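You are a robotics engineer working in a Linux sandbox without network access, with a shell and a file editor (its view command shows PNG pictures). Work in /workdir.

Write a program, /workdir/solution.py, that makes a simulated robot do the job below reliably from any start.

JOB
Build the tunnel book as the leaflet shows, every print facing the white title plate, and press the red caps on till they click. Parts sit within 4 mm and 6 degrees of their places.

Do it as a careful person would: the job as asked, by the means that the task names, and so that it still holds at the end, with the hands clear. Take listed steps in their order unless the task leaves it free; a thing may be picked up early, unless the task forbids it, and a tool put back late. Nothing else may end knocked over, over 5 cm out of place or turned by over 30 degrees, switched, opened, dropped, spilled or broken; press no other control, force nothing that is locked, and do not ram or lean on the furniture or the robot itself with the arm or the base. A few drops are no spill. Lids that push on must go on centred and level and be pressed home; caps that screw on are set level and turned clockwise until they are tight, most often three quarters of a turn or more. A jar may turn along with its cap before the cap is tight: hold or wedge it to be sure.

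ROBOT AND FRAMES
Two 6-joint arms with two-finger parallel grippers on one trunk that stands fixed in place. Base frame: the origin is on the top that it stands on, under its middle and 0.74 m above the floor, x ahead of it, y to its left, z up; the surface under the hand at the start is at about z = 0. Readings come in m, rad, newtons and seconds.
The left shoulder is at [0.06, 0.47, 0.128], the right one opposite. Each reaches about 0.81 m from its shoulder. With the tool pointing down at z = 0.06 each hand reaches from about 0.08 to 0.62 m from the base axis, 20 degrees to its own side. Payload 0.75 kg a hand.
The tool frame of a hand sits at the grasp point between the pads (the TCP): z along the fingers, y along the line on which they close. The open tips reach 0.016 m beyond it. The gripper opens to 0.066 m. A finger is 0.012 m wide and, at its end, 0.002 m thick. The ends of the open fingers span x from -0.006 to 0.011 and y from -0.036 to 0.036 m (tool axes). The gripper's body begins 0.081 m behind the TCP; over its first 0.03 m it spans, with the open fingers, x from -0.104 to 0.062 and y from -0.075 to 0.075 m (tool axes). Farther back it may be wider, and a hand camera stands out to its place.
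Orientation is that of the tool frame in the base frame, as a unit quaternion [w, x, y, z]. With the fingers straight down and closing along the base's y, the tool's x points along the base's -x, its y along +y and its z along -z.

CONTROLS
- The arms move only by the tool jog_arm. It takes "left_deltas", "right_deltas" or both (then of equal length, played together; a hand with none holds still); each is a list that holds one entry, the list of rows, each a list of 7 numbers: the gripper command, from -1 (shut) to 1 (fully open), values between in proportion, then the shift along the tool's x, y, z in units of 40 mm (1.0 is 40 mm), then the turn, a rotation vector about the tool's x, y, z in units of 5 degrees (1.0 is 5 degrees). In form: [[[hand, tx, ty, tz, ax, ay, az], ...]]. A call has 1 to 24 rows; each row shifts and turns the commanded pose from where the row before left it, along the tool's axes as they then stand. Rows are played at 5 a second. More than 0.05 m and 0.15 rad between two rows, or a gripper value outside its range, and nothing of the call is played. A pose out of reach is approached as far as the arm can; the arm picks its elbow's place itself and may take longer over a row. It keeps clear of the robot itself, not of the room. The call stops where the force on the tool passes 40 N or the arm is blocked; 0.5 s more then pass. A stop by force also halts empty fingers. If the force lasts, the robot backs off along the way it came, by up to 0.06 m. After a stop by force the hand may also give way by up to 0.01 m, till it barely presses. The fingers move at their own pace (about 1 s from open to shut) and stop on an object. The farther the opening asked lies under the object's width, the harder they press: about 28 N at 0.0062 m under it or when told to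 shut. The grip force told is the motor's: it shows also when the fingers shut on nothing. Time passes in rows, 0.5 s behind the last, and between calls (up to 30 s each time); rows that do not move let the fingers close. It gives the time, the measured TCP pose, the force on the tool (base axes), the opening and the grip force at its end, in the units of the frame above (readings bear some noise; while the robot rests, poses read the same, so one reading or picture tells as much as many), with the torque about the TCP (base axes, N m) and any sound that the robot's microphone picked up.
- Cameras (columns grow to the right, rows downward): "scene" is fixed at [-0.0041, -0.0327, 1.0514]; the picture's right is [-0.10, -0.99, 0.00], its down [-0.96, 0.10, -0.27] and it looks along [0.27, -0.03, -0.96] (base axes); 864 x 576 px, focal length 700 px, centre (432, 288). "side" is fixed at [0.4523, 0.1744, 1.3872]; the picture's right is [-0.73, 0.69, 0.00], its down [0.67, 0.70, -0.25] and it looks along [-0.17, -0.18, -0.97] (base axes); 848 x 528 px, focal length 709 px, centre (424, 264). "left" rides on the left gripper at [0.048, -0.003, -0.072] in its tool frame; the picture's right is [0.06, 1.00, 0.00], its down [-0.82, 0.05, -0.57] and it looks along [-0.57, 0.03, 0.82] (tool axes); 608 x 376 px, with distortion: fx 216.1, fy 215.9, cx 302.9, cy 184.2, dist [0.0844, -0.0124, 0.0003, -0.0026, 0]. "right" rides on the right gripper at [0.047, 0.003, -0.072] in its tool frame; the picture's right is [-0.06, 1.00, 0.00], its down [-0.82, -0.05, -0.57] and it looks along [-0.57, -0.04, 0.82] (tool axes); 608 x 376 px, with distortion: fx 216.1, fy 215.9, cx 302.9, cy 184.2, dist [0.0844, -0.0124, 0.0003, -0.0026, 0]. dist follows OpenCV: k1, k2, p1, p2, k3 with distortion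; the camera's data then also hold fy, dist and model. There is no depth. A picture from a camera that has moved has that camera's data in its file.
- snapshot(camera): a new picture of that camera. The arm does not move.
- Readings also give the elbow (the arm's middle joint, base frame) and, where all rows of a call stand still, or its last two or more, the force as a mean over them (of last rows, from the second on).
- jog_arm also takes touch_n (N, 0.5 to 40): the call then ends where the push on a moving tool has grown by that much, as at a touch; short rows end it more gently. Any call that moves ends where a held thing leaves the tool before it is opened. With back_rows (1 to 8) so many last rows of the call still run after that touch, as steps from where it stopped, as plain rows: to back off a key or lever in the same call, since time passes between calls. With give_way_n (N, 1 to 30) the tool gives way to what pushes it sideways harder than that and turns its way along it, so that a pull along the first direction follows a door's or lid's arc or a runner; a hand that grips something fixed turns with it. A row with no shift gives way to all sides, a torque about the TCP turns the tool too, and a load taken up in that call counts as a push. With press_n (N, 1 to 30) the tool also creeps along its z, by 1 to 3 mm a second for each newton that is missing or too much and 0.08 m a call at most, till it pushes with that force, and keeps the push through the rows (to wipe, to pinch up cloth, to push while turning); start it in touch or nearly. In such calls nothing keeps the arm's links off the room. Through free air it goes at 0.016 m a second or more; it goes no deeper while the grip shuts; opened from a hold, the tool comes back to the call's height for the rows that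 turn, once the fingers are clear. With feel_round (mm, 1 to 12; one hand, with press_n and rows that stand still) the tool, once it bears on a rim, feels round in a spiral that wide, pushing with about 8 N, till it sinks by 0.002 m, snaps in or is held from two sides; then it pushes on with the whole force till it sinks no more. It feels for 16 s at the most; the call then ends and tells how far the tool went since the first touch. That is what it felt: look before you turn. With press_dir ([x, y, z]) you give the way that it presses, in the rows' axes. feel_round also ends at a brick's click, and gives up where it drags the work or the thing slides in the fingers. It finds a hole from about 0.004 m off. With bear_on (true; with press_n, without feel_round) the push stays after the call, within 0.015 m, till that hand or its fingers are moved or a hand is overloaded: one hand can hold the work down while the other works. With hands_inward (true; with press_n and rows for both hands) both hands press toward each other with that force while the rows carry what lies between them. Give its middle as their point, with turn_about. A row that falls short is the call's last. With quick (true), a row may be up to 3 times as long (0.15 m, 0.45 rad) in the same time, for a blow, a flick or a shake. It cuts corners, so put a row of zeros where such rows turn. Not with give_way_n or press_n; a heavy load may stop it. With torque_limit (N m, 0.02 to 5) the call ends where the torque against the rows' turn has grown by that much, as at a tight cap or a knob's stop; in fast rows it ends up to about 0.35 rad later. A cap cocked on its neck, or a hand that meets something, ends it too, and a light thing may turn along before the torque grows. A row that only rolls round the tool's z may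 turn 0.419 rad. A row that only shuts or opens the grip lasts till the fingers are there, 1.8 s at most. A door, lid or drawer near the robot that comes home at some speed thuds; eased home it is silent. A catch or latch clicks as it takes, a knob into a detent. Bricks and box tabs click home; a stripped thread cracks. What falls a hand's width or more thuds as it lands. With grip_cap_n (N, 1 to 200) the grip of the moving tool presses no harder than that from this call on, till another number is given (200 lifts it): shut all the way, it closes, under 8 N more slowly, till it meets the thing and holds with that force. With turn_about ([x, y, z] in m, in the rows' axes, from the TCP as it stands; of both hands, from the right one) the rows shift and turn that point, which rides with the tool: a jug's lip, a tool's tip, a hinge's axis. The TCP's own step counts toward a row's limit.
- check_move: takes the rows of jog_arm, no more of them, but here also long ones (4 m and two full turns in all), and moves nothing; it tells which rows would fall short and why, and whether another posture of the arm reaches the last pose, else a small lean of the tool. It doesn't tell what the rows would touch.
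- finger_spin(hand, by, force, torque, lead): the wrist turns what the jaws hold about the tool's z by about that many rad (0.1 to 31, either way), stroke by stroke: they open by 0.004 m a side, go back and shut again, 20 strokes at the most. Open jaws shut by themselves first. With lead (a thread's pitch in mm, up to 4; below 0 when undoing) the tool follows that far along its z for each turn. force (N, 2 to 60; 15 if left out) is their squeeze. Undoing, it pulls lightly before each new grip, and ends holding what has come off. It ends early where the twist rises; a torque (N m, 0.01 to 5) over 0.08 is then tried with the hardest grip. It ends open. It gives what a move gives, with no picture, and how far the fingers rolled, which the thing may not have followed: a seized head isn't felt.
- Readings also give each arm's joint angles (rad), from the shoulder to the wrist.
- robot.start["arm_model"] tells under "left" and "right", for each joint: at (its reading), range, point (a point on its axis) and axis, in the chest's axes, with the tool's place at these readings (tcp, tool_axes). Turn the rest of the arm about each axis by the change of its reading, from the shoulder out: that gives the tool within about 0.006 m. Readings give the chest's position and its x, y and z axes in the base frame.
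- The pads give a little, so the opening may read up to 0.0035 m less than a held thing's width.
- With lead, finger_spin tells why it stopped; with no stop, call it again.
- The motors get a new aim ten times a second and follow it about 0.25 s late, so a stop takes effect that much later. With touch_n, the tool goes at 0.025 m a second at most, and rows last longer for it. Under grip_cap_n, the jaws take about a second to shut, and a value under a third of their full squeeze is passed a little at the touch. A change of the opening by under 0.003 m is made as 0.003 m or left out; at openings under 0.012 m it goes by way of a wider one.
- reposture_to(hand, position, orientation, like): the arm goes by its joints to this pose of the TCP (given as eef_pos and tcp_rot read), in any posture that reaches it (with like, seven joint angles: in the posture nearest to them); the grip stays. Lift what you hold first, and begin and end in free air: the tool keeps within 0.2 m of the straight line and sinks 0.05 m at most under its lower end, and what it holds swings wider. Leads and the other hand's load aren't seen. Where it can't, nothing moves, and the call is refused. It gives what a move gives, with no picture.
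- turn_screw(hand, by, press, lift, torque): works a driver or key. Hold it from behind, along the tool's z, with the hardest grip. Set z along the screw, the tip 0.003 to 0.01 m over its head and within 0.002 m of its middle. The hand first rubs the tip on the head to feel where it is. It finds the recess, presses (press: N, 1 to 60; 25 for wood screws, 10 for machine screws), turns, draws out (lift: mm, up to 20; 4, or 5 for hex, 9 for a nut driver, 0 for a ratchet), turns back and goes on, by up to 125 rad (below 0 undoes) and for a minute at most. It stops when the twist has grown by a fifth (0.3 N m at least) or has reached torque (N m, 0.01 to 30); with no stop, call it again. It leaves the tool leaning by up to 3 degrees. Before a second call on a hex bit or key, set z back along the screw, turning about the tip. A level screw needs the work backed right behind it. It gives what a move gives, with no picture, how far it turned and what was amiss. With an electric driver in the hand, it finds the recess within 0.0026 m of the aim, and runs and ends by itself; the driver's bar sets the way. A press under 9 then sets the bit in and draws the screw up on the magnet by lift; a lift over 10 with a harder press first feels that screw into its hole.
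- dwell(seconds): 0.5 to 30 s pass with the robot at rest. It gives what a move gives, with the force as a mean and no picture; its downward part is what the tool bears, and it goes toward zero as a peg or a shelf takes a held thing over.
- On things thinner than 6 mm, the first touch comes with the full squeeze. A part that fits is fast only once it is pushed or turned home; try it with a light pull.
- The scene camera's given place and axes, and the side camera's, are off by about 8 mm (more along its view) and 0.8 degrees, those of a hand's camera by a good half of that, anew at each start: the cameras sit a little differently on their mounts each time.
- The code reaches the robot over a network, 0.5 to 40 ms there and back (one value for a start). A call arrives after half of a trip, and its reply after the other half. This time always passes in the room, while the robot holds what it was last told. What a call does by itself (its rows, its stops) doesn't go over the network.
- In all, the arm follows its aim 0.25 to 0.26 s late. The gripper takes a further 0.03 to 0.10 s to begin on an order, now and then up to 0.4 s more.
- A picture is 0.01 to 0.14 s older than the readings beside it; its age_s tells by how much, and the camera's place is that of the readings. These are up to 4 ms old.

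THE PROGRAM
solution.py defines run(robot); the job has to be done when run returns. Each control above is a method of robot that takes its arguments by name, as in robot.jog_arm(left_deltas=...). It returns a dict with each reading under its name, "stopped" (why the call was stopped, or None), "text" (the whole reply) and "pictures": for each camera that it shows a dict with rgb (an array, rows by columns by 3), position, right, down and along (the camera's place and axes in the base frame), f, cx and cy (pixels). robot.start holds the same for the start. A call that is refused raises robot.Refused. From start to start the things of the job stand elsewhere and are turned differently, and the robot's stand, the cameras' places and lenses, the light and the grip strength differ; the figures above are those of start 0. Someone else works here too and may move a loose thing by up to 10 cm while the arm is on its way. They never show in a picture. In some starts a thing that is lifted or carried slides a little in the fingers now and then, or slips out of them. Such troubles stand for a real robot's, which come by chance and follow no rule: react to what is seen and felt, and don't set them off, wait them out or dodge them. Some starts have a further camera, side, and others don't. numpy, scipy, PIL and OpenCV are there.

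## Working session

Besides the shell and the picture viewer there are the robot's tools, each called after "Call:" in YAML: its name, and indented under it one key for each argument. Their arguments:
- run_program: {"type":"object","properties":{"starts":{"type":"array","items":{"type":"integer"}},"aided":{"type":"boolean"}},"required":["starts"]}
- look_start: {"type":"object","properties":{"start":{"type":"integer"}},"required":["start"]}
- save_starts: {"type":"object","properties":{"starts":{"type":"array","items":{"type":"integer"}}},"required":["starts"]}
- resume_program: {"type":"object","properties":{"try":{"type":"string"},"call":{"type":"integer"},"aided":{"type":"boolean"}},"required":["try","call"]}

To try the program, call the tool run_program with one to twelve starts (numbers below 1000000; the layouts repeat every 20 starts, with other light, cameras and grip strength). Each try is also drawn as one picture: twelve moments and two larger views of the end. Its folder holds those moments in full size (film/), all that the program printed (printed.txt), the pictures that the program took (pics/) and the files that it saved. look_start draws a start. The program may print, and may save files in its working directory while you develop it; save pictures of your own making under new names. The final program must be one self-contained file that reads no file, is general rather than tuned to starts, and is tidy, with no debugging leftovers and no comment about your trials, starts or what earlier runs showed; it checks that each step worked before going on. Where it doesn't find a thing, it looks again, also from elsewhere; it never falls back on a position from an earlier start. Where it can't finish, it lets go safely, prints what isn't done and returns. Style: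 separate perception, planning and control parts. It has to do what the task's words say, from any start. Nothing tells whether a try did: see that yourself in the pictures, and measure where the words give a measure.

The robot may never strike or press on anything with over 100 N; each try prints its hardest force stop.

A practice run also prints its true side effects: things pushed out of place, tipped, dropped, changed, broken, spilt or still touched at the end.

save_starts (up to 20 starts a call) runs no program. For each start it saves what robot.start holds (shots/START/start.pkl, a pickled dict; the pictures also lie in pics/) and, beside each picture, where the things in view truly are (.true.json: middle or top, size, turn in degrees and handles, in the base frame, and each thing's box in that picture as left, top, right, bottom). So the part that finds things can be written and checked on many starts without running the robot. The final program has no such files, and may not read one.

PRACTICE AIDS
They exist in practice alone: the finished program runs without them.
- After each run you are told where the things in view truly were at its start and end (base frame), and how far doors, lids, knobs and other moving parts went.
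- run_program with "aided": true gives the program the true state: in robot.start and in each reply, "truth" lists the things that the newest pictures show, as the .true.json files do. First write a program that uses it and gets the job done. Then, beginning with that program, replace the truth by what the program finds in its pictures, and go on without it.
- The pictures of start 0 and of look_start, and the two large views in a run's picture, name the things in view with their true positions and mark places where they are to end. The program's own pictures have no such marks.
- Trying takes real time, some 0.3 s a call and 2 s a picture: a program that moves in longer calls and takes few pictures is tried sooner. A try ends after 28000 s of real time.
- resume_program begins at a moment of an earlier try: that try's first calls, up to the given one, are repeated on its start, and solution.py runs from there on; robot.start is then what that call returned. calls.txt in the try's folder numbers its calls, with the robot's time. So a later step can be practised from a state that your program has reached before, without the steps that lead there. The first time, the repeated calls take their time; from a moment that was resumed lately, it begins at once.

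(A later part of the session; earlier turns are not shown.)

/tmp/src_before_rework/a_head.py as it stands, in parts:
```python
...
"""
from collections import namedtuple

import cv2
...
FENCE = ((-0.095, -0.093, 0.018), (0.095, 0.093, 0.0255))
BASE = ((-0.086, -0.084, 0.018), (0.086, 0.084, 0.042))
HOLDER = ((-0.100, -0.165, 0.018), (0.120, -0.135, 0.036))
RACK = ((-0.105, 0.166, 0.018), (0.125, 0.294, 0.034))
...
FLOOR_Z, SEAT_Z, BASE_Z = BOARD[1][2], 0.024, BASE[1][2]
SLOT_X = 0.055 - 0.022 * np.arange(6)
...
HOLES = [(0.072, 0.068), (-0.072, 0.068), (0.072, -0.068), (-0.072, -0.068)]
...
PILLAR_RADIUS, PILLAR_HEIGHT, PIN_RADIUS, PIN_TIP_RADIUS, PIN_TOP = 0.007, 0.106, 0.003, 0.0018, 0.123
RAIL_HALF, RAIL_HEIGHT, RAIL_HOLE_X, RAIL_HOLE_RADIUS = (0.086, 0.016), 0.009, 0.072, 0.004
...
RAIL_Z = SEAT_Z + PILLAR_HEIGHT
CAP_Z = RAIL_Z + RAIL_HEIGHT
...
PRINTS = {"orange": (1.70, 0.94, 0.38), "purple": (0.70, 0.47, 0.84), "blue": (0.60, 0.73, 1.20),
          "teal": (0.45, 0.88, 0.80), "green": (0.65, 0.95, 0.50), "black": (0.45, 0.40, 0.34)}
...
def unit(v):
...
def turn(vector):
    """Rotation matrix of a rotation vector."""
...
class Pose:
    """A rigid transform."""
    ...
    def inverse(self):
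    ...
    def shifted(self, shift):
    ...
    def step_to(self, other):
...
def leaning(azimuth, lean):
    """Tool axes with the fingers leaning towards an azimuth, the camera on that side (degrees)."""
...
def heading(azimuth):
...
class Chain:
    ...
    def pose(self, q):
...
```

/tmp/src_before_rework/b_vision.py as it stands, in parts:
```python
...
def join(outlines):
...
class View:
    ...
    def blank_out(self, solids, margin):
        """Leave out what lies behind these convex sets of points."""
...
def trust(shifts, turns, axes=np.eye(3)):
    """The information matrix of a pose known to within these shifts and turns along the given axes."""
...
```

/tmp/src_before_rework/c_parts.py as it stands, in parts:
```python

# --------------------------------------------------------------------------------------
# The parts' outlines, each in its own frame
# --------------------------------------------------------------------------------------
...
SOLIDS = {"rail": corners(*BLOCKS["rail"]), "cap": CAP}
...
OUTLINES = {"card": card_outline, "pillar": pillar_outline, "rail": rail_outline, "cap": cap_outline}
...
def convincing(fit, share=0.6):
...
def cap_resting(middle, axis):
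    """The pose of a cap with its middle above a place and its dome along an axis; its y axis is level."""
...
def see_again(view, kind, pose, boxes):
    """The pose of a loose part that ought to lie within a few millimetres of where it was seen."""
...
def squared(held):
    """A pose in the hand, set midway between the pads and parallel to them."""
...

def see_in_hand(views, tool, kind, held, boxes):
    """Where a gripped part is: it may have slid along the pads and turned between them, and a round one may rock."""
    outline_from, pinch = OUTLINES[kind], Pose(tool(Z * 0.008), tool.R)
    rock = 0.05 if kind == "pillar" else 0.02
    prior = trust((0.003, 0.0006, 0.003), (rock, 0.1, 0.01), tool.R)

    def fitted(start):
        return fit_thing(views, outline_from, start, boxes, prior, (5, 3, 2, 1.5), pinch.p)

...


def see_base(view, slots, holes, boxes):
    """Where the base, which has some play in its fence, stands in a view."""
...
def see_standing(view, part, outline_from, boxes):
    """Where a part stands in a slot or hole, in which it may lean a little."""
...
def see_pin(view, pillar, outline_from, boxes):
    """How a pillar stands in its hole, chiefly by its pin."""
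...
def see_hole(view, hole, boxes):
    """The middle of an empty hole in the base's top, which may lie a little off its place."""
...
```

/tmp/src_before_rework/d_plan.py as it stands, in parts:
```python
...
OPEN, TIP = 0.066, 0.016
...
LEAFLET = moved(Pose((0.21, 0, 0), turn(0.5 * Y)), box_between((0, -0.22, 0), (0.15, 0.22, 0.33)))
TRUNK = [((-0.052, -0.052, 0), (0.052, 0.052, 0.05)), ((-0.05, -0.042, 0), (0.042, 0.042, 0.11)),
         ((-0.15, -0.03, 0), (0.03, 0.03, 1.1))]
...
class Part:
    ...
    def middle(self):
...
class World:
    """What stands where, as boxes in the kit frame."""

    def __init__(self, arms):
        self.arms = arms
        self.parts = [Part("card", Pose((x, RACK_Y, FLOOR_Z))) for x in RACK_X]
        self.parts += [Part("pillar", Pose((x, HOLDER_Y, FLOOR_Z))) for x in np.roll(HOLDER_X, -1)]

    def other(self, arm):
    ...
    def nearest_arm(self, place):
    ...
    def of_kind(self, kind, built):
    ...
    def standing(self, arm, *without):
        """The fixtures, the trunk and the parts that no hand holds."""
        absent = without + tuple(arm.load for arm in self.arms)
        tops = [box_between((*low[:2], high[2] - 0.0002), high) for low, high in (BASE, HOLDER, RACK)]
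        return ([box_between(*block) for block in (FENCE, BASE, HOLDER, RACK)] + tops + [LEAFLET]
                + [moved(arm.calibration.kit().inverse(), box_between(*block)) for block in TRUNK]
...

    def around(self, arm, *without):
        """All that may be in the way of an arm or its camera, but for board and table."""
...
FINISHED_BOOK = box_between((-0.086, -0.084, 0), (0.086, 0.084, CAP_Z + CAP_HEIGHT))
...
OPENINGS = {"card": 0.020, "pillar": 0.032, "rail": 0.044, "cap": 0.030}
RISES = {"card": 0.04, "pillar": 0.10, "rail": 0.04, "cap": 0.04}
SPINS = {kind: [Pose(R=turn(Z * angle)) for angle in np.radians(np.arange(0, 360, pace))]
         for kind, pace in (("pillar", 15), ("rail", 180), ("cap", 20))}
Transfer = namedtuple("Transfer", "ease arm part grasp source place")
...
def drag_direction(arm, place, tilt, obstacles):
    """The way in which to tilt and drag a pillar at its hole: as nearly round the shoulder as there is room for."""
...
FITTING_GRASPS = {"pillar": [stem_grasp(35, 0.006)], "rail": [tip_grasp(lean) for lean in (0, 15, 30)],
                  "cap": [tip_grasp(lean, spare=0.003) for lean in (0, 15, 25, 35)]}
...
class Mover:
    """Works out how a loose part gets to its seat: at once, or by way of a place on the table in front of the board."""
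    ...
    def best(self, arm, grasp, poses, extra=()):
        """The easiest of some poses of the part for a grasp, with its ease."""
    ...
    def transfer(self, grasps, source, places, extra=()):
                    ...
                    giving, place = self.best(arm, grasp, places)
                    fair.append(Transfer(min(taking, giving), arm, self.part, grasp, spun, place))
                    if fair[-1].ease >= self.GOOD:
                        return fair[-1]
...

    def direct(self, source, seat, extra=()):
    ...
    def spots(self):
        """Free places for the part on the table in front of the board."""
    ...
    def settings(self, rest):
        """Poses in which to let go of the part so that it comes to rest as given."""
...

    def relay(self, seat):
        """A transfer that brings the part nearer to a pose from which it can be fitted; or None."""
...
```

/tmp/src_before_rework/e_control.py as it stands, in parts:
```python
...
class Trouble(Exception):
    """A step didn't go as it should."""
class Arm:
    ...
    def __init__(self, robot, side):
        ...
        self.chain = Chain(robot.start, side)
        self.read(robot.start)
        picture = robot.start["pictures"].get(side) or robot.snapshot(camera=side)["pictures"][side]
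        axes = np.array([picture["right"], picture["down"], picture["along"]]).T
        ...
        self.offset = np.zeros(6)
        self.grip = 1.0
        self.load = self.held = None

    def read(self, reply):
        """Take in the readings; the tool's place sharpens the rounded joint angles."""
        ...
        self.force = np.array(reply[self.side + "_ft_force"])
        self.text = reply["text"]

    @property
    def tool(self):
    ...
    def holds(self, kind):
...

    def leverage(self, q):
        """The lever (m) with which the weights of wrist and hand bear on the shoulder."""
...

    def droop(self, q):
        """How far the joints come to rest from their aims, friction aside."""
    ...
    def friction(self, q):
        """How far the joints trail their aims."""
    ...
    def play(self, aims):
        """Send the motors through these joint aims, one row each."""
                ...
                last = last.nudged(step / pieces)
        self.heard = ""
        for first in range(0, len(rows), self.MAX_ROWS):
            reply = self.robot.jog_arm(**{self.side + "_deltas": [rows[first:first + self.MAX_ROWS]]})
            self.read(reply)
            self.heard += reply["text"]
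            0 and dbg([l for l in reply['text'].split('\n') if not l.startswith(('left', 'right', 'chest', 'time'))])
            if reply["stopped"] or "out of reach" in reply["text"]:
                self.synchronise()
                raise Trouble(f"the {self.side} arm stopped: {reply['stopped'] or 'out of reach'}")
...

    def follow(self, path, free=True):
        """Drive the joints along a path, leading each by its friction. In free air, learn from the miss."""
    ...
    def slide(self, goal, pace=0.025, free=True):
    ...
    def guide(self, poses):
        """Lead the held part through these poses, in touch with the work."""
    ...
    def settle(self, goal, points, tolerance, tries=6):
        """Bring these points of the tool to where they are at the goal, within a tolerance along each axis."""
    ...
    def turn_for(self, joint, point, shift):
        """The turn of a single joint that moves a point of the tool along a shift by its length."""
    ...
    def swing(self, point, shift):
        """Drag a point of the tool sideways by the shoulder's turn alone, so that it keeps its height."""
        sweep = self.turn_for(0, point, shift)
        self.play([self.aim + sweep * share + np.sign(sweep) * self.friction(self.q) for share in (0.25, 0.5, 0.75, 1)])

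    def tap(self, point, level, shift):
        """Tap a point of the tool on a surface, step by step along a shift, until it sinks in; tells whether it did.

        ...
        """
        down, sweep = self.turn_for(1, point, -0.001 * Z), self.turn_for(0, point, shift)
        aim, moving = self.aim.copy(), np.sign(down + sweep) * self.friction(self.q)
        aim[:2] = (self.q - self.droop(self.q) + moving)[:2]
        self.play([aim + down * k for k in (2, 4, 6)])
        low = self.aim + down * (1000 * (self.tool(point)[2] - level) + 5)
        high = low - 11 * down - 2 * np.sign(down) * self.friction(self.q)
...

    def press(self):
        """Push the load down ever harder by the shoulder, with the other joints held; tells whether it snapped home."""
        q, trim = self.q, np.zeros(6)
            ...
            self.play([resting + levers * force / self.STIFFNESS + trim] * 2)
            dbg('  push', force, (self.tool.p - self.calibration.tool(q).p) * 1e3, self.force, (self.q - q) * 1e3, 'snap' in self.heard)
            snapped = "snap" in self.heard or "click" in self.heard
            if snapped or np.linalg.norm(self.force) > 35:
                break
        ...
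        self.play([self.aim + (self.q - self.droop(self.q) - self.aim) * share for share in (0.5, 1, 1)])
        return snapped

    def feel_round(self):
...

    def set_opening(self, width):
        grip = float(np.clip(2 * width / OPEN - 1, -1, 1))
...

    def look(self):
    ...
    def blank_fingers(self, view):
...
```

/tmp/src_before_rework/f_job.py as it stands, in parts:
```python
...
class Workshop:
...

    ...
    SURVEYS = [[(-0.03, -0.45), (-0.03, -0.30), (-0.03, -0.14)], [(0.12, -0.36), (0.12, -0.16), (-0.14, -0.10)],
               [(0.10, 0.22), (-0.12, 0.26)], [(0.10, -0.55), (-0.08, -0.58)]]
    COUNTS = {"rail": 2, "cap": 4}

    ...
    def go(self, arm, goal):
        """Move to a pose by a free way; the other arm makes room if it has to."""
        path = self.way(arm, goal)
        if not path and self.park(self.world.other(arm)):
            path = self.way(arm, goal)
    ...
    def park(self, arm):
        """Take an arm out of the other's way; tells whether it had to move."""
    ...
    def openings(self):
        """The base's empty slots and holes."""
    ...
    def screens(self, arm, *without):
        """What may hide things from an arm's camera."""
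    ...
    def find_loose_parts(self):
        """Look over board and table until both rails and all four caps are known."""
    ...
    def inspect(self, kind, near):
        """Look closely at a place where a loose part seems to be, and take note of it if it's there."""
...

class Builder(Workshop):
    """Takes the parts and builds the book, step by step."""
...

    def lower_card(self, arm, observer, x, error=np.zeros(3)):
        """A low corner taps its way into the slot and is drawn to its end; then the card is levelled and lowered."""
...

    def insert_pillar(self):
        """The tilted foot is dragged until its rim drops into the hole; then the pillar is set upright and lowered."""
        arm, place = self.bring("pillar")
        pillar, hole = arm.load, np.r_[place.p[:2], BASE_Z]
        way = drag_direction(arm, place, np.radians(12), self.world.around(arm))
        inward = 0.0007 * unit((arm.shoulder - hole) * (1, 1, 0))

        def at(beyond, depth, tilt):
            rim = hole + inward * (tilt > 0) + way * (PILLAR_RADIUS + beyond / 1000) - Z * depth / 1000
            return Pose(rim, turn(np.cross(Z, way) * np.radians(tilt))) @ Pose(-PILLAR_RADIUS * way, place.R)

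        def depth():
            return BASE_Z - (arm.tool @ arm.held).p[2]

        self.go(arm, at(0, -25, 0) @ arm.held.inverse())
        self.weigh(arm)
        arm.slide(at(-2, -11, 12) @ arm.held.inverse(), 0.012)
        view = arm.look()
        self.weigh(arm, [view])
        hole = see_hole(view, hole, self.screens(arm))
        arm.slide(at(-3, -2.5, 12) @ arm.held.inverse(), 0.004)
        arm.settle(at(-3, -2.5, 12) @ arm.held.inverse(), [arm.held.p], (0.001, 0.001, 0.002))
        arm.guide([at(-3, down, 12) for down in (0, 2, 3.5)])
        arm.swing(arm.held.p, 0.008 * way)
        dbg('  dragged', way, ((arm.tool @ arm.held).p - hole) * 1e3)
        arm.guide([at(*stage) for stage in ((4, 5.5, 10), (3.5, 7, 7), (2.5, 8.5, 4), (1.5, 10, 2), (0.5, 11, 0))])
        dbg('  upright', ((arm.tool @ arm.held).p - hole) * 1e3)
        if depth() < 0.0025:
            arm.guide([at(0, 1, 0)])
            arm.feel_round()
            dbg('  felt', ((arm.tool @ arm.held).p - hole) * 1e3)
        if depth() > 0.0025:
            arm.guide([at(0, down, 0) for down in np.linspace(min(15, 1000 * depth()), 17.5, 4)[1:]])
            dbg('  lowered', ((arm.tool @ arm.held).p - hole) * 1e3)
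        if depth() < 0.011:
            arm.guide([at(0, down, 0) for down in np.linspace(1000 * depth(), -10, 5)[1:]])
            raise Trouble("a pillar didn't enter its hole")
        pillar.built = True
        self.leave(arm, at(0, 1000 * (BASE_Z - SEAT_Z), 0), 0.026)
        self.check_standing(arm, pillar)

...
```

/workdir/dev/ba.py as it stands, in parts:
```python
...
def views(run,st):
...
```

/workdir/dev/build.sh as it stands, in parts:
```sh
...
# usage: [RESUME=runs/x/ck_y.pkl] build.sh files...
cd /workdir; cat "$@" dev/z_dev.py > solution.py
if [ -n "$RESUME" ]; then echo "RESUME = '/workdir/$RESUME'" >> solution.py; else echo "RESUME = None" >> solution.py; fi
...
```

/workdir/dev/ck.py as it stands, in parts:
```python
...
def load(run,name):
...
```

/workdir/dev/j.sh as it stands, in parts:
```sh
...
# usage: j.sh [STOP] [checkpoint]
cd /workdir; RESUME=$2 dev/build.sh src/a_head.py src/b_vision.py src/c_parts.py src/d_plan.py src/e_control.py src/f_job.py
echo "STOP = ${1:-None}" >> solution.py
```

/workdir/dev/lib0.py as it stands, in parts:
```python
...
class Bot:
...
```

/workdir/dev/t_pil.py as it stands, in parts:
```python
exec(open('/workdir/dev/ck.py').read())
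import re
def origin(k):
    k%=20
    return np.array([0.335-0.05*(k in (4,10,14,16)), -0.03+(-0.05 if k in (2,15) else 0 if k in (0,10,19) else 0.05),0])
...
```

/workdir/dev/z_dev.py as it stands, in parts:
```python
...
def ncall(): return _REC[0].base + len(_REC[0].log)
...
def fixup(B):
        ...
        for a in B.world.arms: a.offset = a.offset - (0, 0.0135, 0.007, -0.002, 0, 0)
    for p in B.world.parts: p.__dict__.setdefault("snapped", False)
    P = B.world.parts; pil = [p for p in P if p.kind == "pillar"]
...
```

```bash
cd /workdir && python3 - <<'E'
import re
def sub(f,a,b,n=1):
    s=open(f).read(); assert s.count(a)>=1,(f,a); assert n!=1 or s.count(a)==1,(f,a,s.count(a)); open(f,'w').write(s.replace(a,b))
# ---- planning
f='src/d_plan.py'
sub(f,'''TRUNK = [''','''WALLS = [((-1.0, -0.7, 0), (1.0, -0.6, 1.5)), ((0.37, -1.0, 0), (0.5, 1.0, 1.5))]
TRUNK = [''')
sub(f,'''        """The fixtures, the trunk and the parts that no hand holds."""''','''        """The fixtures, the walls, the trunk and the parts that no hand holds."""''')
sub(f,'''for block in (FENCE, BASE, HOLDER, RACK)] + tops''','''for block in (FENCE, BASE, HOLDER, RACK, *WALLS)] + tops''')
sub(f,'''        self.arms = arms
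''','''        self.arms = arms
        self.setbacks = []
''')
sub(f,'''    """What stands where, as boxes in the kit frame."""''','''    """What stands where, as boxes in the kit frame, and which arms and grasps have failed at the step in hand."""''')
sub(f,'''                    fair.append(Transfer(min(taking, giving), arm, self.part, grasp, spun, place))
''','''                    caution = 0.7 ** min(2, self.world.setbacks.count((arm, grasp)))
                    fair.append(Transfer(min(taking, giving) * caution, arm, self.part, grasp, spun, place))
''')
sub(f,'''    def relay(self, seat):''','''    def deposit(self, arm, preferred):
        """A pose in which an arm can put down the part as it sits in its hand: a preferred one, or any on the table."""
        grasp, choices = arm.held.inverse(), [[pose] for pose in preferred]
        choices += [self.settings(spot) for spot in self.spots()]
        if self.kind == "cap":
            choices += [self.settings(cap_resting(spot.p, heading(azimuth))) for spot in self.spots()[:3]
                        for azimuth in range(0, 360, 45)]
        options = (self.best(arm, grasp, poses) for poses in choices)
        return next((pose for value, pose in options if value >= 0.5 * self.FAIR), None)

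    def relay(self, seat):''')
sub(f,'''# --------------------------------------------------------------------------------------
# Grasps, and''','''def hovers(arm, point, axes, offset):
    """Poses of the load from which a point shows beside it, at about an offset in its axes.

    For each distance there is a choice of poses, in which the hand leans ever farther out to reach.
    """
    across = unit(np.cross(point - arm.shoulder, Z))
    leans = [turn(across * angle) @ axes for angle in np.radians((0, 12, 24))]
    return [[Pose(point - leaned @ (np.array(offset) * (farther, farther, 1)), leaned) for leaned in leans]
            for farther in (1.0, 1.25, 0.85)]


# --------------------------------------------------------------------------------------
# Grasps, and''')
# ---- perception
f='src/c_parts.py'
sub(f,'''def see_in_hand(views, tool, kind, held, boxes):
    """Where a gripped part is: it may have slid along the pads and turned between them, and a round one may rock."""
    outline_from, pinch = OUTLINES[kind], Pose(tool(Z * 0.008), tool.R)
    rock = 0.05 if kind == "pillar" else 0.02
    prior = trust((0.003, 0.0006, 0.003), (rock, 0.1, 0.01), tool.R)

    def fitted(start):
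        return''','''def see_in_hand(views, tool, kind, held, boxes, ground=None):
    """Where a gripped part is: it may have slid along the pads and turned between them, and a round one may rock.

    One camera tells its distance badly; the height of a ground on which the part stands settles that.
    """
    outline_from, pinch = OUTLINES[kind], Pose(tool(Z * 0.008), tool.R)
    rock = 0.05 if kind == "pillar" else 0.02
    prior = trust((0.003, 0.0006, 0.003), (rock, 0.1, 0.01), tool.R)
    if ground is not None:
        rise = np.r_[Z, np.cross(tool(held.p) - pinch.p, Z)] / 0.00005
        prior += np.outer(rise, rise)

    def fitted(start):
        if ground is not None:
            ray = start.p - views[0].pose.p
            start = start.shifted(ray * (ground - start.p[2]) / ray[2])
        return''')
# ---- control
f='src/e_control.py'
sub(f,'''        self.read(robot.start)
        picture''','''        self.load = self.held = None
        self.read(robot.start)
        picture''')
sub(f,'''        self.grip = 1.0
        self.load = self.held = None
''','''        self.grip = 1.0
''')
sub(f,'''        self.text = reply["text"]
''','''        if self.load and re.search("heard: .*(snap|click)", reply["text"]):
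            self.load.snapped = True
''')
sub(f,'''        self.heard = ""
''','')
sub(f,'''            self.heard += reply["text"]
            0 and dbg([l for l in reply['text'].split('\\n') if not l.startswith(('left', 'right', 'chest', 'time'))])
''','')
sub(f,'''with the other joints held; tells whether it snapped home."""''','''with the other joints held, until it snaps home."""''')
sub(f,''', 'snap' in self.heard)
            snapped = "snap" in self.heard or "click" in self.heard
            if snapped or''',''', self.load.snapped)
            if self.load.snapped or''')
s=open(f).read()
a=s.index('        return snapped\n'); b=s.index('    def set_opening')
s=s[:a]+'\n'+s[b:]
a=s.index('    def tap(')
s=s[:a]+'''    def start_down(self, point):
        """Take up the shoulder's friction for a way down; gives its turn for each millimetre that a point sinks."""
        down = self.turn_for(1, point, -0.001 * Z)
        aim = self.aim.copy()
        aim[1] = (self.q - self.droop(self.q) + np.sign(down) * self.friction(self.q))[1]
        self.play([aim + down * k for k in (2, 4, 6)])
        return down

    def touch_down(self, point, lowest):
        """Lower a point of the tool by the shoulder alone until it bears on something; tells whether it does."""
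        down, heights = self.start_down(point), []
        while len(heights) < 15 and self.tool(point)[2] > lowest:
            heights.append(self.tool(point)[2])
            self.play([self.aim + down * k for k in (1, 2)])
            dbg('    down', self.tool(point) * 1e3)
            if heights[-2:][0] - self.tool(point)[2] < 0.0008 < len(heights) - 1:
                return True
        return False

'''+s[a:]
open(f,'w').write(s)
sub(f,'''        down, sweep = self.turn_for(1, point, -0.001 * Z), self.turn_for(0, point, shift)
        aim, moving = self.aim.copy(), np.sign(down + sweep) * self.friction(self.q)
        aim[:2] = (self.q - self.droop(self.q) + moving)[:2]
        self.play([aim + down * k for k in (2, 4, 6)])
''','''        sweep = self.turn_for(0, point, shift)
        self.aim[0] = (self.q - self.droop(self.q) + np.sign(sweep) * self.friction(self.q))[0]
        down = self.start_down(point)
''')
sub('src/a_head.py','from collections import namedtuple\n','import re\nfrom collections import namedtuple\n')
E
sed -n '/def start_down/,/def press/p' src/e_control.py
```

```text
    def start_down(self, point):
        """Take up the shoulder's friction for a way down; gives its turn for each millimetre that a point sinks."""
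        down = self.turn_for(1, point, -0.001 * Z)
        aim = self.aim.copy()
        aim[1] = (self.q - self.droop(self.q) + np.sign(down) * self.friction(self.q))[1]
        self.play([aim + down * k for k in (2, 4, 6)])
        return down

    def touch_down(self, point, lowest):
        """Lower a point of the tool by the shoulder alone until it bears on something; tells whether it does."""
        down, heights = self.start_down(point), []
        while len(heights) < 15 and self.tool(point)[2] > lowest:
            heights.append(self.tool(point)[2])
            self.play([self.aim + down * k for k in (1, 2)])
            dbg('    down', self.tool(point) * 1e3)
            if heights[-2:][0] - self.tool(point)[2] < 0.0008 < len(heights) - 1:
                return True
        return False

    def tap(self, point, level, shift):
        """Tap a point of the tool on a surface, step by step along a shift, until it sinks in; tells whether it did.

        Only the shoulder's two joints move, so that the friction of the others doesn't scatter the taps.
        """
        sweep = self.turn_for(0, point, shift)
        self.aim[0] = (self.q - self.droop(self.q) + np.sign(sweep) * self.friction(self.q))[0]
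        down = self.start_down(point)
        low = self.aim + down * (1000 * (self.tool(point)[2] - level) + 5)
        high = low - 11 * down - 2 * np.sign(down) * self.friction(self.q)
        for share in np.arange(0, 1.01, 0.0008 / np.linalg.norm(shift)):
            self.play([aim + sweep * share for aim in (high, high, low - 6 * down, low - 3 * down, low)][2 * (share == 0):])
            dbg('    tap', self.tool(point) * 1e3)
            if self.tool(point)[2] < level - 0.0026:
                return True
        self.play([high + sweep] * 2)
        return False

    def press(self):
```

```bash
cd /workdir && python3 - <<'E'
f='src/e_control.py'
s=open(f).read()
a=s.index('    def start_down'); b=s.index('    def tap(')
s=s[:a]+'''    def start_down(self, point, sweep=0.0):
        """Take up the shoulder's friction for a way down and a sweep; gives its turn for a millimetre of the way down."""
        down = self.turn_for(1, point, -0.001 * Z)
        ways = np.sign(down + sweep)
        aim = np.where(ways, self.q - self.droop(self.q) + ways * self.friction(self.q), self.aim)
        self.play([aim + down * k for k in (2, 4, 6)])
        return down

    def touch_down(self, point, lowest):
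        """Lower a point of the tool by the shoulder alone until it bears on something; tells whether it does."""
        down = self.start_down(point)
        heights = [np.inf, np.inf, self.tool(point)[2]]
        while heights[-1] > lowest and heights[-3] - heights[-1] > 0.001:
            self.play([self.aim + 1.5 * down])
            heights.append(self.tool(point)[2])
            dbg('    down', self.tool(point) * 1e3)
        return heights[-1] > lowest

'''+s[b:]
s=s.replace('''        self.aim[0] = (self.q - self.droop(self.q) + np.sign(sweep) * self.friction(self.q))[0]
        down = self.start_down(point)
''','''        down = self.start_down(point, sweep)
''')
open(f,'w').write(s)

f='src/f_job.py'
s=open(f).read()
s=s.replace("[(0.10, -0.55), (-0.08, -0.58)]]","[(0.16, -0.42), (-0.14, -0.34)]]")
s=s.replace('''        path = self.way(arm, goal)
        if not path and self.park''','''        path = self.way(arm, goal)
        if not path and self.park''')
a=s.index('class Builder(Workshop)')
s=s[:a]+'''class Handler(Workshop):
    """Takes parts, sees how they sit in the hand, and moves the loose ones to where they can be fitted from."""

    RISE = 0.04

    def __init__(self, robot):
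        super().__init__(robot)
        self.errand = None

    def grip(self, arm, part, grasp):
        """Look for a part at its place, and shut the fingers on it."""
        arm.set_opening(OPENINGS[part.kind])
        self.go(arm, (part.pose @ grasp).shifted(RISES[part.kind] * Z))
        if part.kind != "card":
            view = arm.look()
            fit = see_again(view, part.kind, part.pose, self.screens(arm, part))
            dbg('  before', part.name, fit.agreeing, fit.tried, part.pose.step_to(fit.pose) * 1e3)
            keep(view, part=fit.pose, kind=part.kind)
            if convincing(fit):
                part.pose = fit.pose
            elif part.kind in self.COUNTS and not part.built:
                self.world.parts.remove(part)
                raise Trouble(f"a {part.kind} isn't where it was")
        tool, tip = part.pose @ grasp, [Z * TIP]
        arm.slide(tool.shifted(0.6 * self.RISE * Z))
        arm.settle(tool.shifted(0.6 * self.RISE * Z), tip, 0.0015)
        arm.slide(tool, 0.008, False)
        arm.settle(tool, tip, 0.001, 3)
        if arm.tool.p[2] > tool.p[2] + 0.003:
            arm.slide(tool.shifted(self.RISE * Z), free=False)
            raise Trouble(f"the fingers met something at a {part.kind}")
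        arm.set_opening(0)
        dbg('  gripped', arm.opening * 1e3)
        if not arm.holds(part.kind):
            arm.set_opening(OPENINGS[part.kind])
            arm.slide(tool.shifted(self.RISE * Z), free=False)
            raise Trouble(f"a {part.kind} wasn't gripped")
        arm.load, arm.held = part, squared(arm.tool.inverse() @ part.pose)

    def take(self, arm, part, grasp):
        """Grip a part and lift it clear."""
        self.grip(arm, part, grasp)
        arm.slide(arm.tool.shifted(0.024 * Z), 0.008, False)
        arm.slide((part.pose @ grasp).shifted(self.RISE * Z))
        arm.check_load()

    def leave(self, arm, pose, opening=None):
        """Let go of the load, which then rests at a pose, and rise from it."""
        part, tool = arm.load, arm.tool
        arm.check_load()
        arm.load, part.pose = None, pose
        arm.set_opening(opening or OPENINGS[part.kind])
        arm.slide(tool.shifted(RISES[part.kind] * Z), 0.012, False)

    def weigh(self, arm, views=None, ground=None):
        """See how the load sits in the hand; gives its pose."""
        arm.check_load()
        views = views or [arm.look()]
        fit = see_in_hand(views, arm.tool, arm.load.kind, arm.held, self.world.standing(arm), ground)
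        dbg('  in hand', fit.agreeing, fit.tried, (arm.tool @ arm.held).step_to(fit.pose) * 1e3, 'at', fit.pose.p * 1e3)
        keep(views[-1], part=fit.pose, kind=arm.load.kind, tool=arm.tool)
        if convincing(fit, 0.5):
            arm.held = arm.tool.inverse() @ fit.pose
        return arm.tool @ arm.held

    def fetch(self, transfer):
        self.park(self.world.other(transfer.arm))
        self.errand, transfer.part.pose = transfer, transfer.source
        self.take(transfer.arm, transfer.part, transfer.grasp)

    def put_down(self, arm, *preferred):
        """Put the load down, at a preferred place if the hand can get there, and see how it has come to rest."""
        part = arm.load
        self.weigh(arm)
        place = Mover(self.world, part).deposit(arm, preferred) or part.pose
        self.go(arm, place.shifted(self.RISE * Z) @ arm.held.inverse())
        self.weigh(arm)
        arm.slide(place.shifted(0.008 * Z) @ arm.held.inverse(), 0.012)
        arm.settle(place.shifted(0.008 * Z) @ arm.held.inverse(), [arm.held.p], 0.0015)
        arm.guide([place.shifted(0.004 * Z), place])
        self.leave(arm, place)
        if part.kind in self.COUNTS:
            self.world.parts.remove(part)
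            self.inspect(part.kind, Pose(part.middle(), place.R))

    def shift(self, transfer):
        """Move a loose part to another place; tells whether there was one to move."""
        if transfer:
            dbg('shift', transfer.arm.side, transfer.part.kind, transfer.source.p * 1e3, transfer.place.p * 1e3, transfer.place.R[:, 2], transfer.ease)
            self.fetch(transfer)
            self.put_down(transfer.arm, transfer.place)
        return bool(transfer)

    def seats(self, kind):
        """The free seats for pillars, rails or caps, the left ones first."""
        if kind == "rail":
            seats = [Pose((0, y, RAIL_Z)) for _, y in HOLES[::2]]
        else:
            seats = [Pose((*hole, CAP_Z if kind == "cap" else SEAT_Z)) for hole in HOLES]
        taken = [part.pose.p for part in self.world.of_kind(kind, True)]
        return [seat for seat in seats if all(np.linalg.norm(seat.p - p) > 0.02 for p in taken)]

    def allot(self, kind, extra=()):
        """Share the loose parts out among the free seats: for each seat its part's mover, and the transfer if there is one."""
        self.find_loose_parts()
        movers, seats = [Mover(self.world, part) for part in self.world.of_kind(kind, False)], self.seats(kind)
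        if kind == "pillar":
            movers, seats = movers[:1], seats[:1]
        table = [[mover.direct(mover.part.pose, seat, extra) for mover in movers] for seat in seats]
        eases = np.array([[min(transfer.ease, Mover.GOOD) if transfer else -1 for transfer in row] for row in table])
        dbg('allot', kind, eases.ravel() * 100)
        return [(seats[i], movers[j], table[i][j]) for i, j in zip(*linear_sum_assignment(-eases))]

    def lay_out(self):
        """Put those parts on the table in front that couldn't be fitted from where they lie once the book stands."""
        for kind in self.COUNTS:
            for _ in range(self.COUNTS[kind] + 3):
                awkward = (mover.relay(seat) for seat, mover, transfer in self.allot(kind, [FINISHED_BOOK])
                           if not transfer or transfer.ease < 0.5)
                if not self.shift(next(filter(None, awkward), None)):
                    break

    def bring(self, kind):
        """Get hold of the next pillar, rail or cap; gives the arm and the pose in which the part is to sit."""
        for _ in range(5):
            if any(arm.load for arm in self.world.arms):
                return self.errand.arm, self.errand.place
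            seat, mover, transfer = self.allot(kind)[0]
            if transfer:
                self.fetch(transfer)
            elif not self.shift(mover.relay(seat)):
                break
        raise Trouble(f"no {kind} can be brought to its seat")

    def recover(self, afresh):
        """Put the hands in order after a trouble. A part on its way to its seat is kept, unless it's to be taken afresh."""
        for arm in self.world.arms:
            part = arm.load
            if part and not arm.holds(part.kind):
                dbg('LOST', part.name, arm.opening)
                arm.load = None
                self.world.parts.remove(part)
                if part.kind not in self.COUNTS: raise RuntimeError('dropped')
            elif part and (part.built or part.snapped):
                part.built = True
                self.leave(arm, arm.tool @ arm.held)
            elif part and part.kind != "card" and (afresh or self.errand.place.p[2] < SEAT_Z):
                self.world.setbacks.append((arm, self.errand.grasp))
                self.put_down(arm)


class Builder(Handler):
    """Builds the book, step by step."""

    CARD_GRASP = Pose((0, 0, 0.101), leaning(-90, 37))
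    CARD_WATCH = Pose((-0.14, -0.12, 0.09), leaning(220, -15))
    ATTEMPTS = 8

    def __init__(self, robot):
        super().__init__(robot)
        self.finished = 0

    def steps(self):
        steps = [("spreading the arms", self.spread_arms),
                 ("calibrating the left arm", partial(self.calibrate, self.left)),
                 ("reading the cards", self.name_cards),
                 ("parking", partial(self.park, self.left)),
                 ("calibrating the right arm", partial(self.calibrate, self.right)),
                 ("finding rails and caps", self.find_loose_parts),
                 ("laying out rails and caps", self.lay_out)]
        steps += [(f"the {name} card", partial(self.insert_card, name, x)) for name, x in zip(PRINTS, SLOT_X)]
        for kind, count, fit in (("pillar", 4, self.insert_pillar), ("rail", 2, self.fit_rail), ("cap", 4, self.fit_cap)):
            steps += [(f"{kind} {k}", partial(self.fit_up_to, kind, k, fit)) for k in range(1, count + 1)]
        return steps + [("pressing the caps", self.press_caps), ("clearing the hands", self.clear_hands)]

    def build(self):
        steps = self.steps()
        for label, step in steps[self.finished:STOP]:
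            trouble = self.attempt(step, label)
            if trouble:
                print(f"Stopped: {trouble}. Not done: " + ", ".join(label for label, _ in steps[self.finished:]))
                self.attempt(self.clear_hands)
                return
            self.finished += 1
            checkpoint(self.finished, self)

    def attempt(self, step, label=''):
        """Try a step until it works; gives the last trouble if it doesn't."""
        self.world.setbacks = []
        for count in range(self.ATTEMPTS):
            try:
                dbg('STEP', self.finished, label, count)
                self.recover(afresh=count % 3 == 0)
                return step()
            except Trouble as trouble:
                dbg('TROUBLE', trouble)
                checkpoint(f't{ncall()}', self)
                last = trouble
        return last

    def fit_up_to(self, kind, count, fit):
        if len(self.world.of_kind(kind, True)) < count:
            fit()

    def clear_hands(self):
        for arm in self.world.arms:
            if arm.load:
                self.put_down(arm, arm.load.pose)
        for arm in self.world.arms:
            self.park(arm)

    def confirm(self, arm, part):
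        """See that a part which has been let go sits in its seat; else it's to be taken again."""
        view, boxes = arm.look(), self.screens(arm, part)
        if part.kind in self.COUNTS:
            fit = see_again(view, part.kind, part.pose, boxes)
        else:
            fit = see_standing(view, part.pose, OUTLINES[part.kind], boxes)
        dbg('  confirm', part.name, fit.agreeing, fit.tried, part.pose.step_to(fit.pose) * 1e3, part.snapped)
        keep(view, part=fit.pose, kind=part.kind)
        part.built = part.snapped or convincing(fit, 0.5) and np.linalg.norm(fit.pose.p - part.pose.p) < 0.0045
        if not part.built:
            part.pose = fit.pose if convincing(fit) else part.pose
            raise Trouble(f"a {part.kind} doesn't sit in its seat")

    # ---------------------------------------------------------------- cards and pillars

    def sight(self, arm, observer):
        """See the card in the hand and the base below it with both cameras; gives the base's pose as the arm has to take it."""
        views = [each.look() for each in (arm, observer)]
        base, seen = (see_base(view, *self.openings(), self.screens(each)) for view, each in zip(views, (arm, observer)))
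        dbg('  base', Pose().step_to(base) * 1e3, Pose().step_to(seen) * 1e3)
        views[1].pose = base @ seen.inverse() @ views[1].pose
        arm.blank_fingers(views[1])
        self.weigh(arm, views)
        return base

    def insert_card(self, name, x):
        arm, observer = self.left, self.right
        card = next(part for part in self.world.parts if part.name == name)
        if np.linalg.norm(observer.tool.p - self.CARD_WATCH.p) > 0.01:
            observer.set_opening(OPEN)
            self.go(observer, self.CARD_WATCH)
        if not arm.load:
            self.take(arm, card, self.CARD_GRASP)
        self.leave(arm, self.lower_card(arm, observer, x), 0.013)
        self.confirm(observer, card)

'''+s[s.index('    def lower_card'):s.index('    def insert_pillar')]+'''    def insert_pillar(self):
        """The tilted foot is dragged until its rim drops into the hole; then the pillar is set upright and lowered."""
        arm, place = self.bring("pillar")
        pillar, hole = arm.load, np.r_[place.p[:2], BASE_Z]
        way = drag_direction(arm, place, np.radians(12), self.world.around(arm))
        inward = 0.0007 * unit((arm.shoulder - hole) * (1, 1, 0))

        def at(beyond, depth, tilt):
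            rim = hole + inward * (tilt > 0) + way * (PILLAR_RADIUS + beyond / 1000) - Z * depth / 1000
            return Pose(rim, turn(np.cross(Z, way) * np.radians(tilt))) @ Pose(-PILLAR_RADIUS * way, place.R)

        def depth():
            return BASE_Z - (arm.tool @ arm.held).p[2]

        self.sound(arm, Pose(hole + 0.008 * np.sign(hole[1]) * Y, place.R))
        arm.slide(at(-2, -11, 12) @ arm.held.inverse(), 0.012)
        hole = see_hole(arm.look(), hole, self.screens(arm))
        arm.slide(at(-3, -2.5, 12) @ arm.held.inverse(), 0.004)
        arm.settle(at(-3, -2.5, 12) @ arm.held.inverse(), [arm.held.p], (0.001, 0.001, 0.002))
        arm.guide([at(-3, down, 12) for down in (0, 2, 3.5)])
        arm.swing(arm.held.p, 0.008 * way)
        dbg('  dragged', way, ((arm.tool @ arm.held).p - hole) * 1e3)
        arm.guide([at(*stage) for stage in ((4, 5.5, 10), (3.5, 7, 7), (2.5, 8.5, 4), (1.5, 10, 2), (0.5, 11, 0))])
        dbg('  upright', ((arm.tool @ arm.held).p - hole) * 1e3)
        if depth() > 0.0035:
            arm.guide([at(0, down, 0) for down in np.linspace(min(15, 1000 * depth()), 17.5, 4)[1:]])
            dbg('  lowered', ((arm.tool @ arm.held).p - hole) * 1e3)
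        if depth() < 0.011:
            arm.guide([at(0, down, 0) for down in np.linspace(1000 * depth(), -10, 5)[1:]])
            raise Trouble("a pillar didn't enter its hole")
        self.leave(arm, at(0, 1000 * (BASE_Z - SEAT_Z), 0), 0.026)
        self.confirm(arm, pillar)

    def sound(self, arm, stand):
        """Stand the load on the base for a moment, to see exactly where its foot is in the hand."""
        self.go(arm, stand.shifted(0.025 * Z) @ arm.held.inverse())
        self.weigh(arm)
        arm.slide(stand.shifted(0.012 * Z) @ arm.held.inverse(), 0.006)
        arm.settle(stand.shifted(0.012 * Z) @ arm.held.inverse(), [arm.held.p], (0.0015, 0.0015, 0.003))
        if arm.touch_down(arm.held.p, stand.p[2] - 0.008):
            self.weigh(arm, ground=stand.p[2])
        arm.slide(arm.tool.shifted(0.012 * Z), 0.006, False)

    # ---------------------------------------------------------------- rails and caps

    def sight_pin(self, arm, near, axes, offset):
        """Hover so that the pin near a place shows beside the load, at an offset in its axes; gives the pin's tip."""
        pillar = min(self.world.of_kind("pillar", True), key=lambda pillar: np.linalg.norm((pillar.pose.p - near)[:2]))
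        for choice in hovers(arm, pillar.pose(Z * PIN_TOP), axes, offset):
            path = next(filter(None, (self.way(arm, hover @ arm.held.inverse()) for hover in choice)), None)
            if not path:
                continue
            arm.follow(path)
            view = arm.look()
            view.blank_out([self.weigh(arm, [view])(SOLIDS[arm.load.kind])], 2)
            boxes = self.screens(arm, pillar, arm.load, *self.world.of_kind("rail", True))
            fit = see_pin(view, pillar.pose, pillar_outline if arm.load.kind == "rail" else pin_outline, boxes)
            dbg('  pin', fit.agreeing, fit.tried, (fit.pose(Z * PIN_TOP) - pillar.pose(Z * PIN_TOP)) * 1e3, fit.pose(Z * PIN_TOP) * 1e3)
            keep(view, part=fit.pose, kind='pillar')
            if convincing(fit):
                pillar.pose = fit.pose
                break
        return pillar.pose(Z * PIN_TOP)

    def fit_rail(self):
        """The rail is lowered level over both pins of its side."""
        arm, place = self.bring("rail")
        rail, holes = arm.load, np.array([-X, X]) * RAIL_HOLE_X
        offset = (0.02, 0.032 * np.sign(place.R[1, 1] * place.p[1]), -0.03)
        pins = np.array([self.sight_pin(arm, hole, place.R, offset) for hole in place(holes)])
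        along = unit((pins[1] - pins[0]) * (1, 1, 0))
        seat = Pose((*pins.mean(0)[:2], RAIL_Z), np.c_[along, np.cross(Z, along), Z])
        self.go(arm, seat.shifted(0.035 * Z) @ arm.held.inverse())
        arm.slide(seat.shifted(0.022 * Z) @ arm.held.inverse(), 0.008)
        arm.settle(seat.shifted(0.022 * Z) @ arm.held.inverse(), arm.held(holes), (0.0008, 0.0008, 0.002))
        arm.guide([seat.shifted(height * Z) for height in (0.0195, 0.017, 0.015, 0.013, 0.011)])
        ends = self.weigh(arm)(holes)
        dbg('  ends', (ends - seat(holes)).ravel() * 1e3)
        if ends[:, 2].max() > RAIL_Z + 0.0148:
            arm.slide(arm.tool.shifted(0.02 * Z), 0.007, False)
            raise Trouble("a rail didn't go over its pins")
        arm.guide([seat.shifted(height * Z) for height in (0.006, 0.003, 0.001)])
        dbg('  ends', ((arm.tool @ arm.held)(holes) - seat(holes)).ravel() * 1e3)
        self.leave(arm, seat)
        self.confirm(arm, rail)

    def fit_cap(self):
        """The cap is set over the tip of its pin, and pressed home if the pin is on the hand's own side."""
        arm, place = self.bring("cap")
        cap, pin = arm.load, self.sight_pin(arm, place.p, place.R, (0.025, 0, -0.022))
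        seat = Pose((*pin[:2], CAP_Z), place.R)
        arm.slide(seat.shifted(0.022 * Z) @ arm.held.inverse(), 0.012)
        arm.slide(seat.shifted(0.012 * Z) @ arm.held.inverse(), 0.01)
        arm.settle(seat.shifted(0.012 * Z) @ arm.held.inverse(), [arm.held.p], (0.0006, 0.0006, 0.002), 8)
        arm.guide([seat.shifted(height * Z) for height in (0.0095, 0.0075, 0.0055, 0.004, 0.0025)])
        dbg('  cap at', ((arm.tool @ arm.held).p - seat.p) * 1e3, cap.snapped)
        if (arm.tool @ arm.held).p[2] > CAP_Z + 0.006 and not cap.snapped:
            arm.slide(arm.tool.shifted(0.02 * Z), 0.007, False)
            raise Trouble("a cap didn't go over its pin")
        cap.built = True
        if arm is self.world.nearest_arm(seat.p) and not cap.snapped:
            arm.press()
        self.leave(arm, seat)
        self.confirm(arm, cap)

    def press_caps(self):
        """Caps that haven't snapped home yet are gripped by the nearer hand and pressed."""
        self.fit_up_to("cap", 4, self.fit_cap)
        for cap in self.world.of_kind("cap", True):
            if not cap.snapped:
                arm, mover = self.world.nearest_arm(cap.pose.p), Mover(self.world, cap)
                options = [(*mover.best(arm, grasp, [cap.pose @ spin for spin in SPINS["cap"]]), grasp)
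                           for grasp in FITTING_GRASPS["cap"]]
                _, cap.pose, grasp = max(options, key=lambda option: min(option[0], Mover.GOOD))
                self.park(self.world.other(arm))
                self.grip(arm, cap, grasp)
                arm.press()
                self.leave(arm, cap.pose)
                self.confirm(arm, cap)
                if not cap.snapped:
                    raise Trouble("a cap didn't click")


def run(robot):
    builder = restore() if RESUME else Builder(robot)
    builder.build()
'''
open(f,'w').write(s)
f='src/e_control.py'
s=open(f).read()
s=s.replace('''    def leverage(self, q):''','''    def check_load(self):
        if not self.holds(self.load.kind):
            raise Trouble(f"a {self.load.kind} slipped out")

    def leverage(self, q):''')
open(f,'w').write(s)
f='src/a_head.py'
s=open(f).read()
s=s.replace('from collections import namedtuple\n','from collections import namedtuple\nfrom functools import partial\n')
open(f,'w').write(s)
f='dev/z_dev.py'
s=open(f).read()
s=s.replace('''    for p in B.world.parts: p.__dict__''','''    B.world.__dict__.setdefault('setbacks', []); B.__dict__.setdefault('errand', B.__dict__.get('carrying'))
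    for p in B.world.parts: p.__dict__''')
open(f,'w').write(s)
E
grep CHECKPOINT runs/028_start2/dbg.txt | tr '\n' ' ' | sed 's/\[[^]]*\] CHECKPOINT//g'; dev/j.sh None runs/028_start2/ck_15.pkl
```

```text
 1 4  2 19  3 21  4 22  5 42  6 61  7 61  t83 83  t98 98  8 112  t132 132  9 151  10 173  11 201  12 222  13 251  14 297  15 322  t344 344  t354 354  t364 364  16 376  17 398  t420 420  18 432  t440 440  t440 440  t440 440  t440 440  t440 440 
```

Call:
resume_program:
  try: "028_start2"
  call: 322
  aided: true

```text
start 2: the program ran to its end; ended at 1010 s after 384 calls; force stops 0; side effects: none; picture: runs/035_start2/film.png
truly, at the start (base frame, m): black scene card middle [0.325, 0.15, 0.071], turned -90.0 degrees; green scene card middle [0.445, 0.15, 0.071], turned -90.0 degrees; teal scene card middle [0.245, 0.15, 0.071], turned -90.0 degrees; blue scene card middle [0.365, 0.15, 0.071], turned -90.0 degrees; purple scene card middle [0.285, 0.15, 0.071], turned -90.0 degrees; orange scene card middle [0.405, 0.15, 0.071], turned -90.0 degrees; pillar middle [0.255, -0.23, 0.08], turned 90.0 degrees; pillar middle [0.315, -0.23, 0.08], turned 90.0 degrees; pillar middle [0.375, -0.23, 0.08], turned 90.0 degrees; pillar middle [0.435, -0.23, 0.08], turned 90.0 degrees; top rail middle [0.335, -0.352, 0.023], turned -90.0 degrees; top rail middle [0.431, -0.44, 0.023], turned 92.0 degrees; red end cap middle [0.16, -0.287, 0.009], turned -162.0 degrees; red end cap middle [0.206, -0.324, 0.027], turned 175.0 degrees; red end cap middle [0.478, -0.213, 0.027], turned -116.0 degrees; red end cap middle [0.512, -0.277, 0.027], turned -179.0 degrees
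truly, at the end (base frame, m): black scene card middle [0.28, -0.08, 0.077], turned -91.0 degrees; green scene card middle [0.304, -0.079, 0.077], turned -90.0 degrees; teal scene card middle [0.324, -0.081, 0.077], turned -90.0 degrees; blue scene card middle [0.346, -0.081, 0.077], turned -90.0 degrees; purple scene card middle [0.368, -0.081, 0.077], turned -90.0 degrees; orange scene card middle [0.388, -0.08, 0.077], turned -90.0 degrees; pillar middle [0.262, -0.148, 0.086], turned 104.0 degrees; pillar middle [0.408, -0.013, 0.086], turned 31.0 degrees; pillar middle [0.263, -0.012, 0.086], turned 16.0 degrees; pillar middle [0.407, -0.149, 0.086], turned 164.0 degrees; top rail middle [0.335, -0.012, 0.135], turned 89.0 degrees; top rail middle [0.334, -0.148, 0.135], turned 90.0 degrees; red end cap middle [0.408, -0.013, 0.148], turned 37.0 degrees; red end cap middle [0.407, -0.149, 0.148], turned 176.0 degrees; red end cap middle [0.262, -0.148, 0.148], turned -103.0 degrees; red end cap middle [0.263, -0.012, 0.148], turned -64.0 degrees
```

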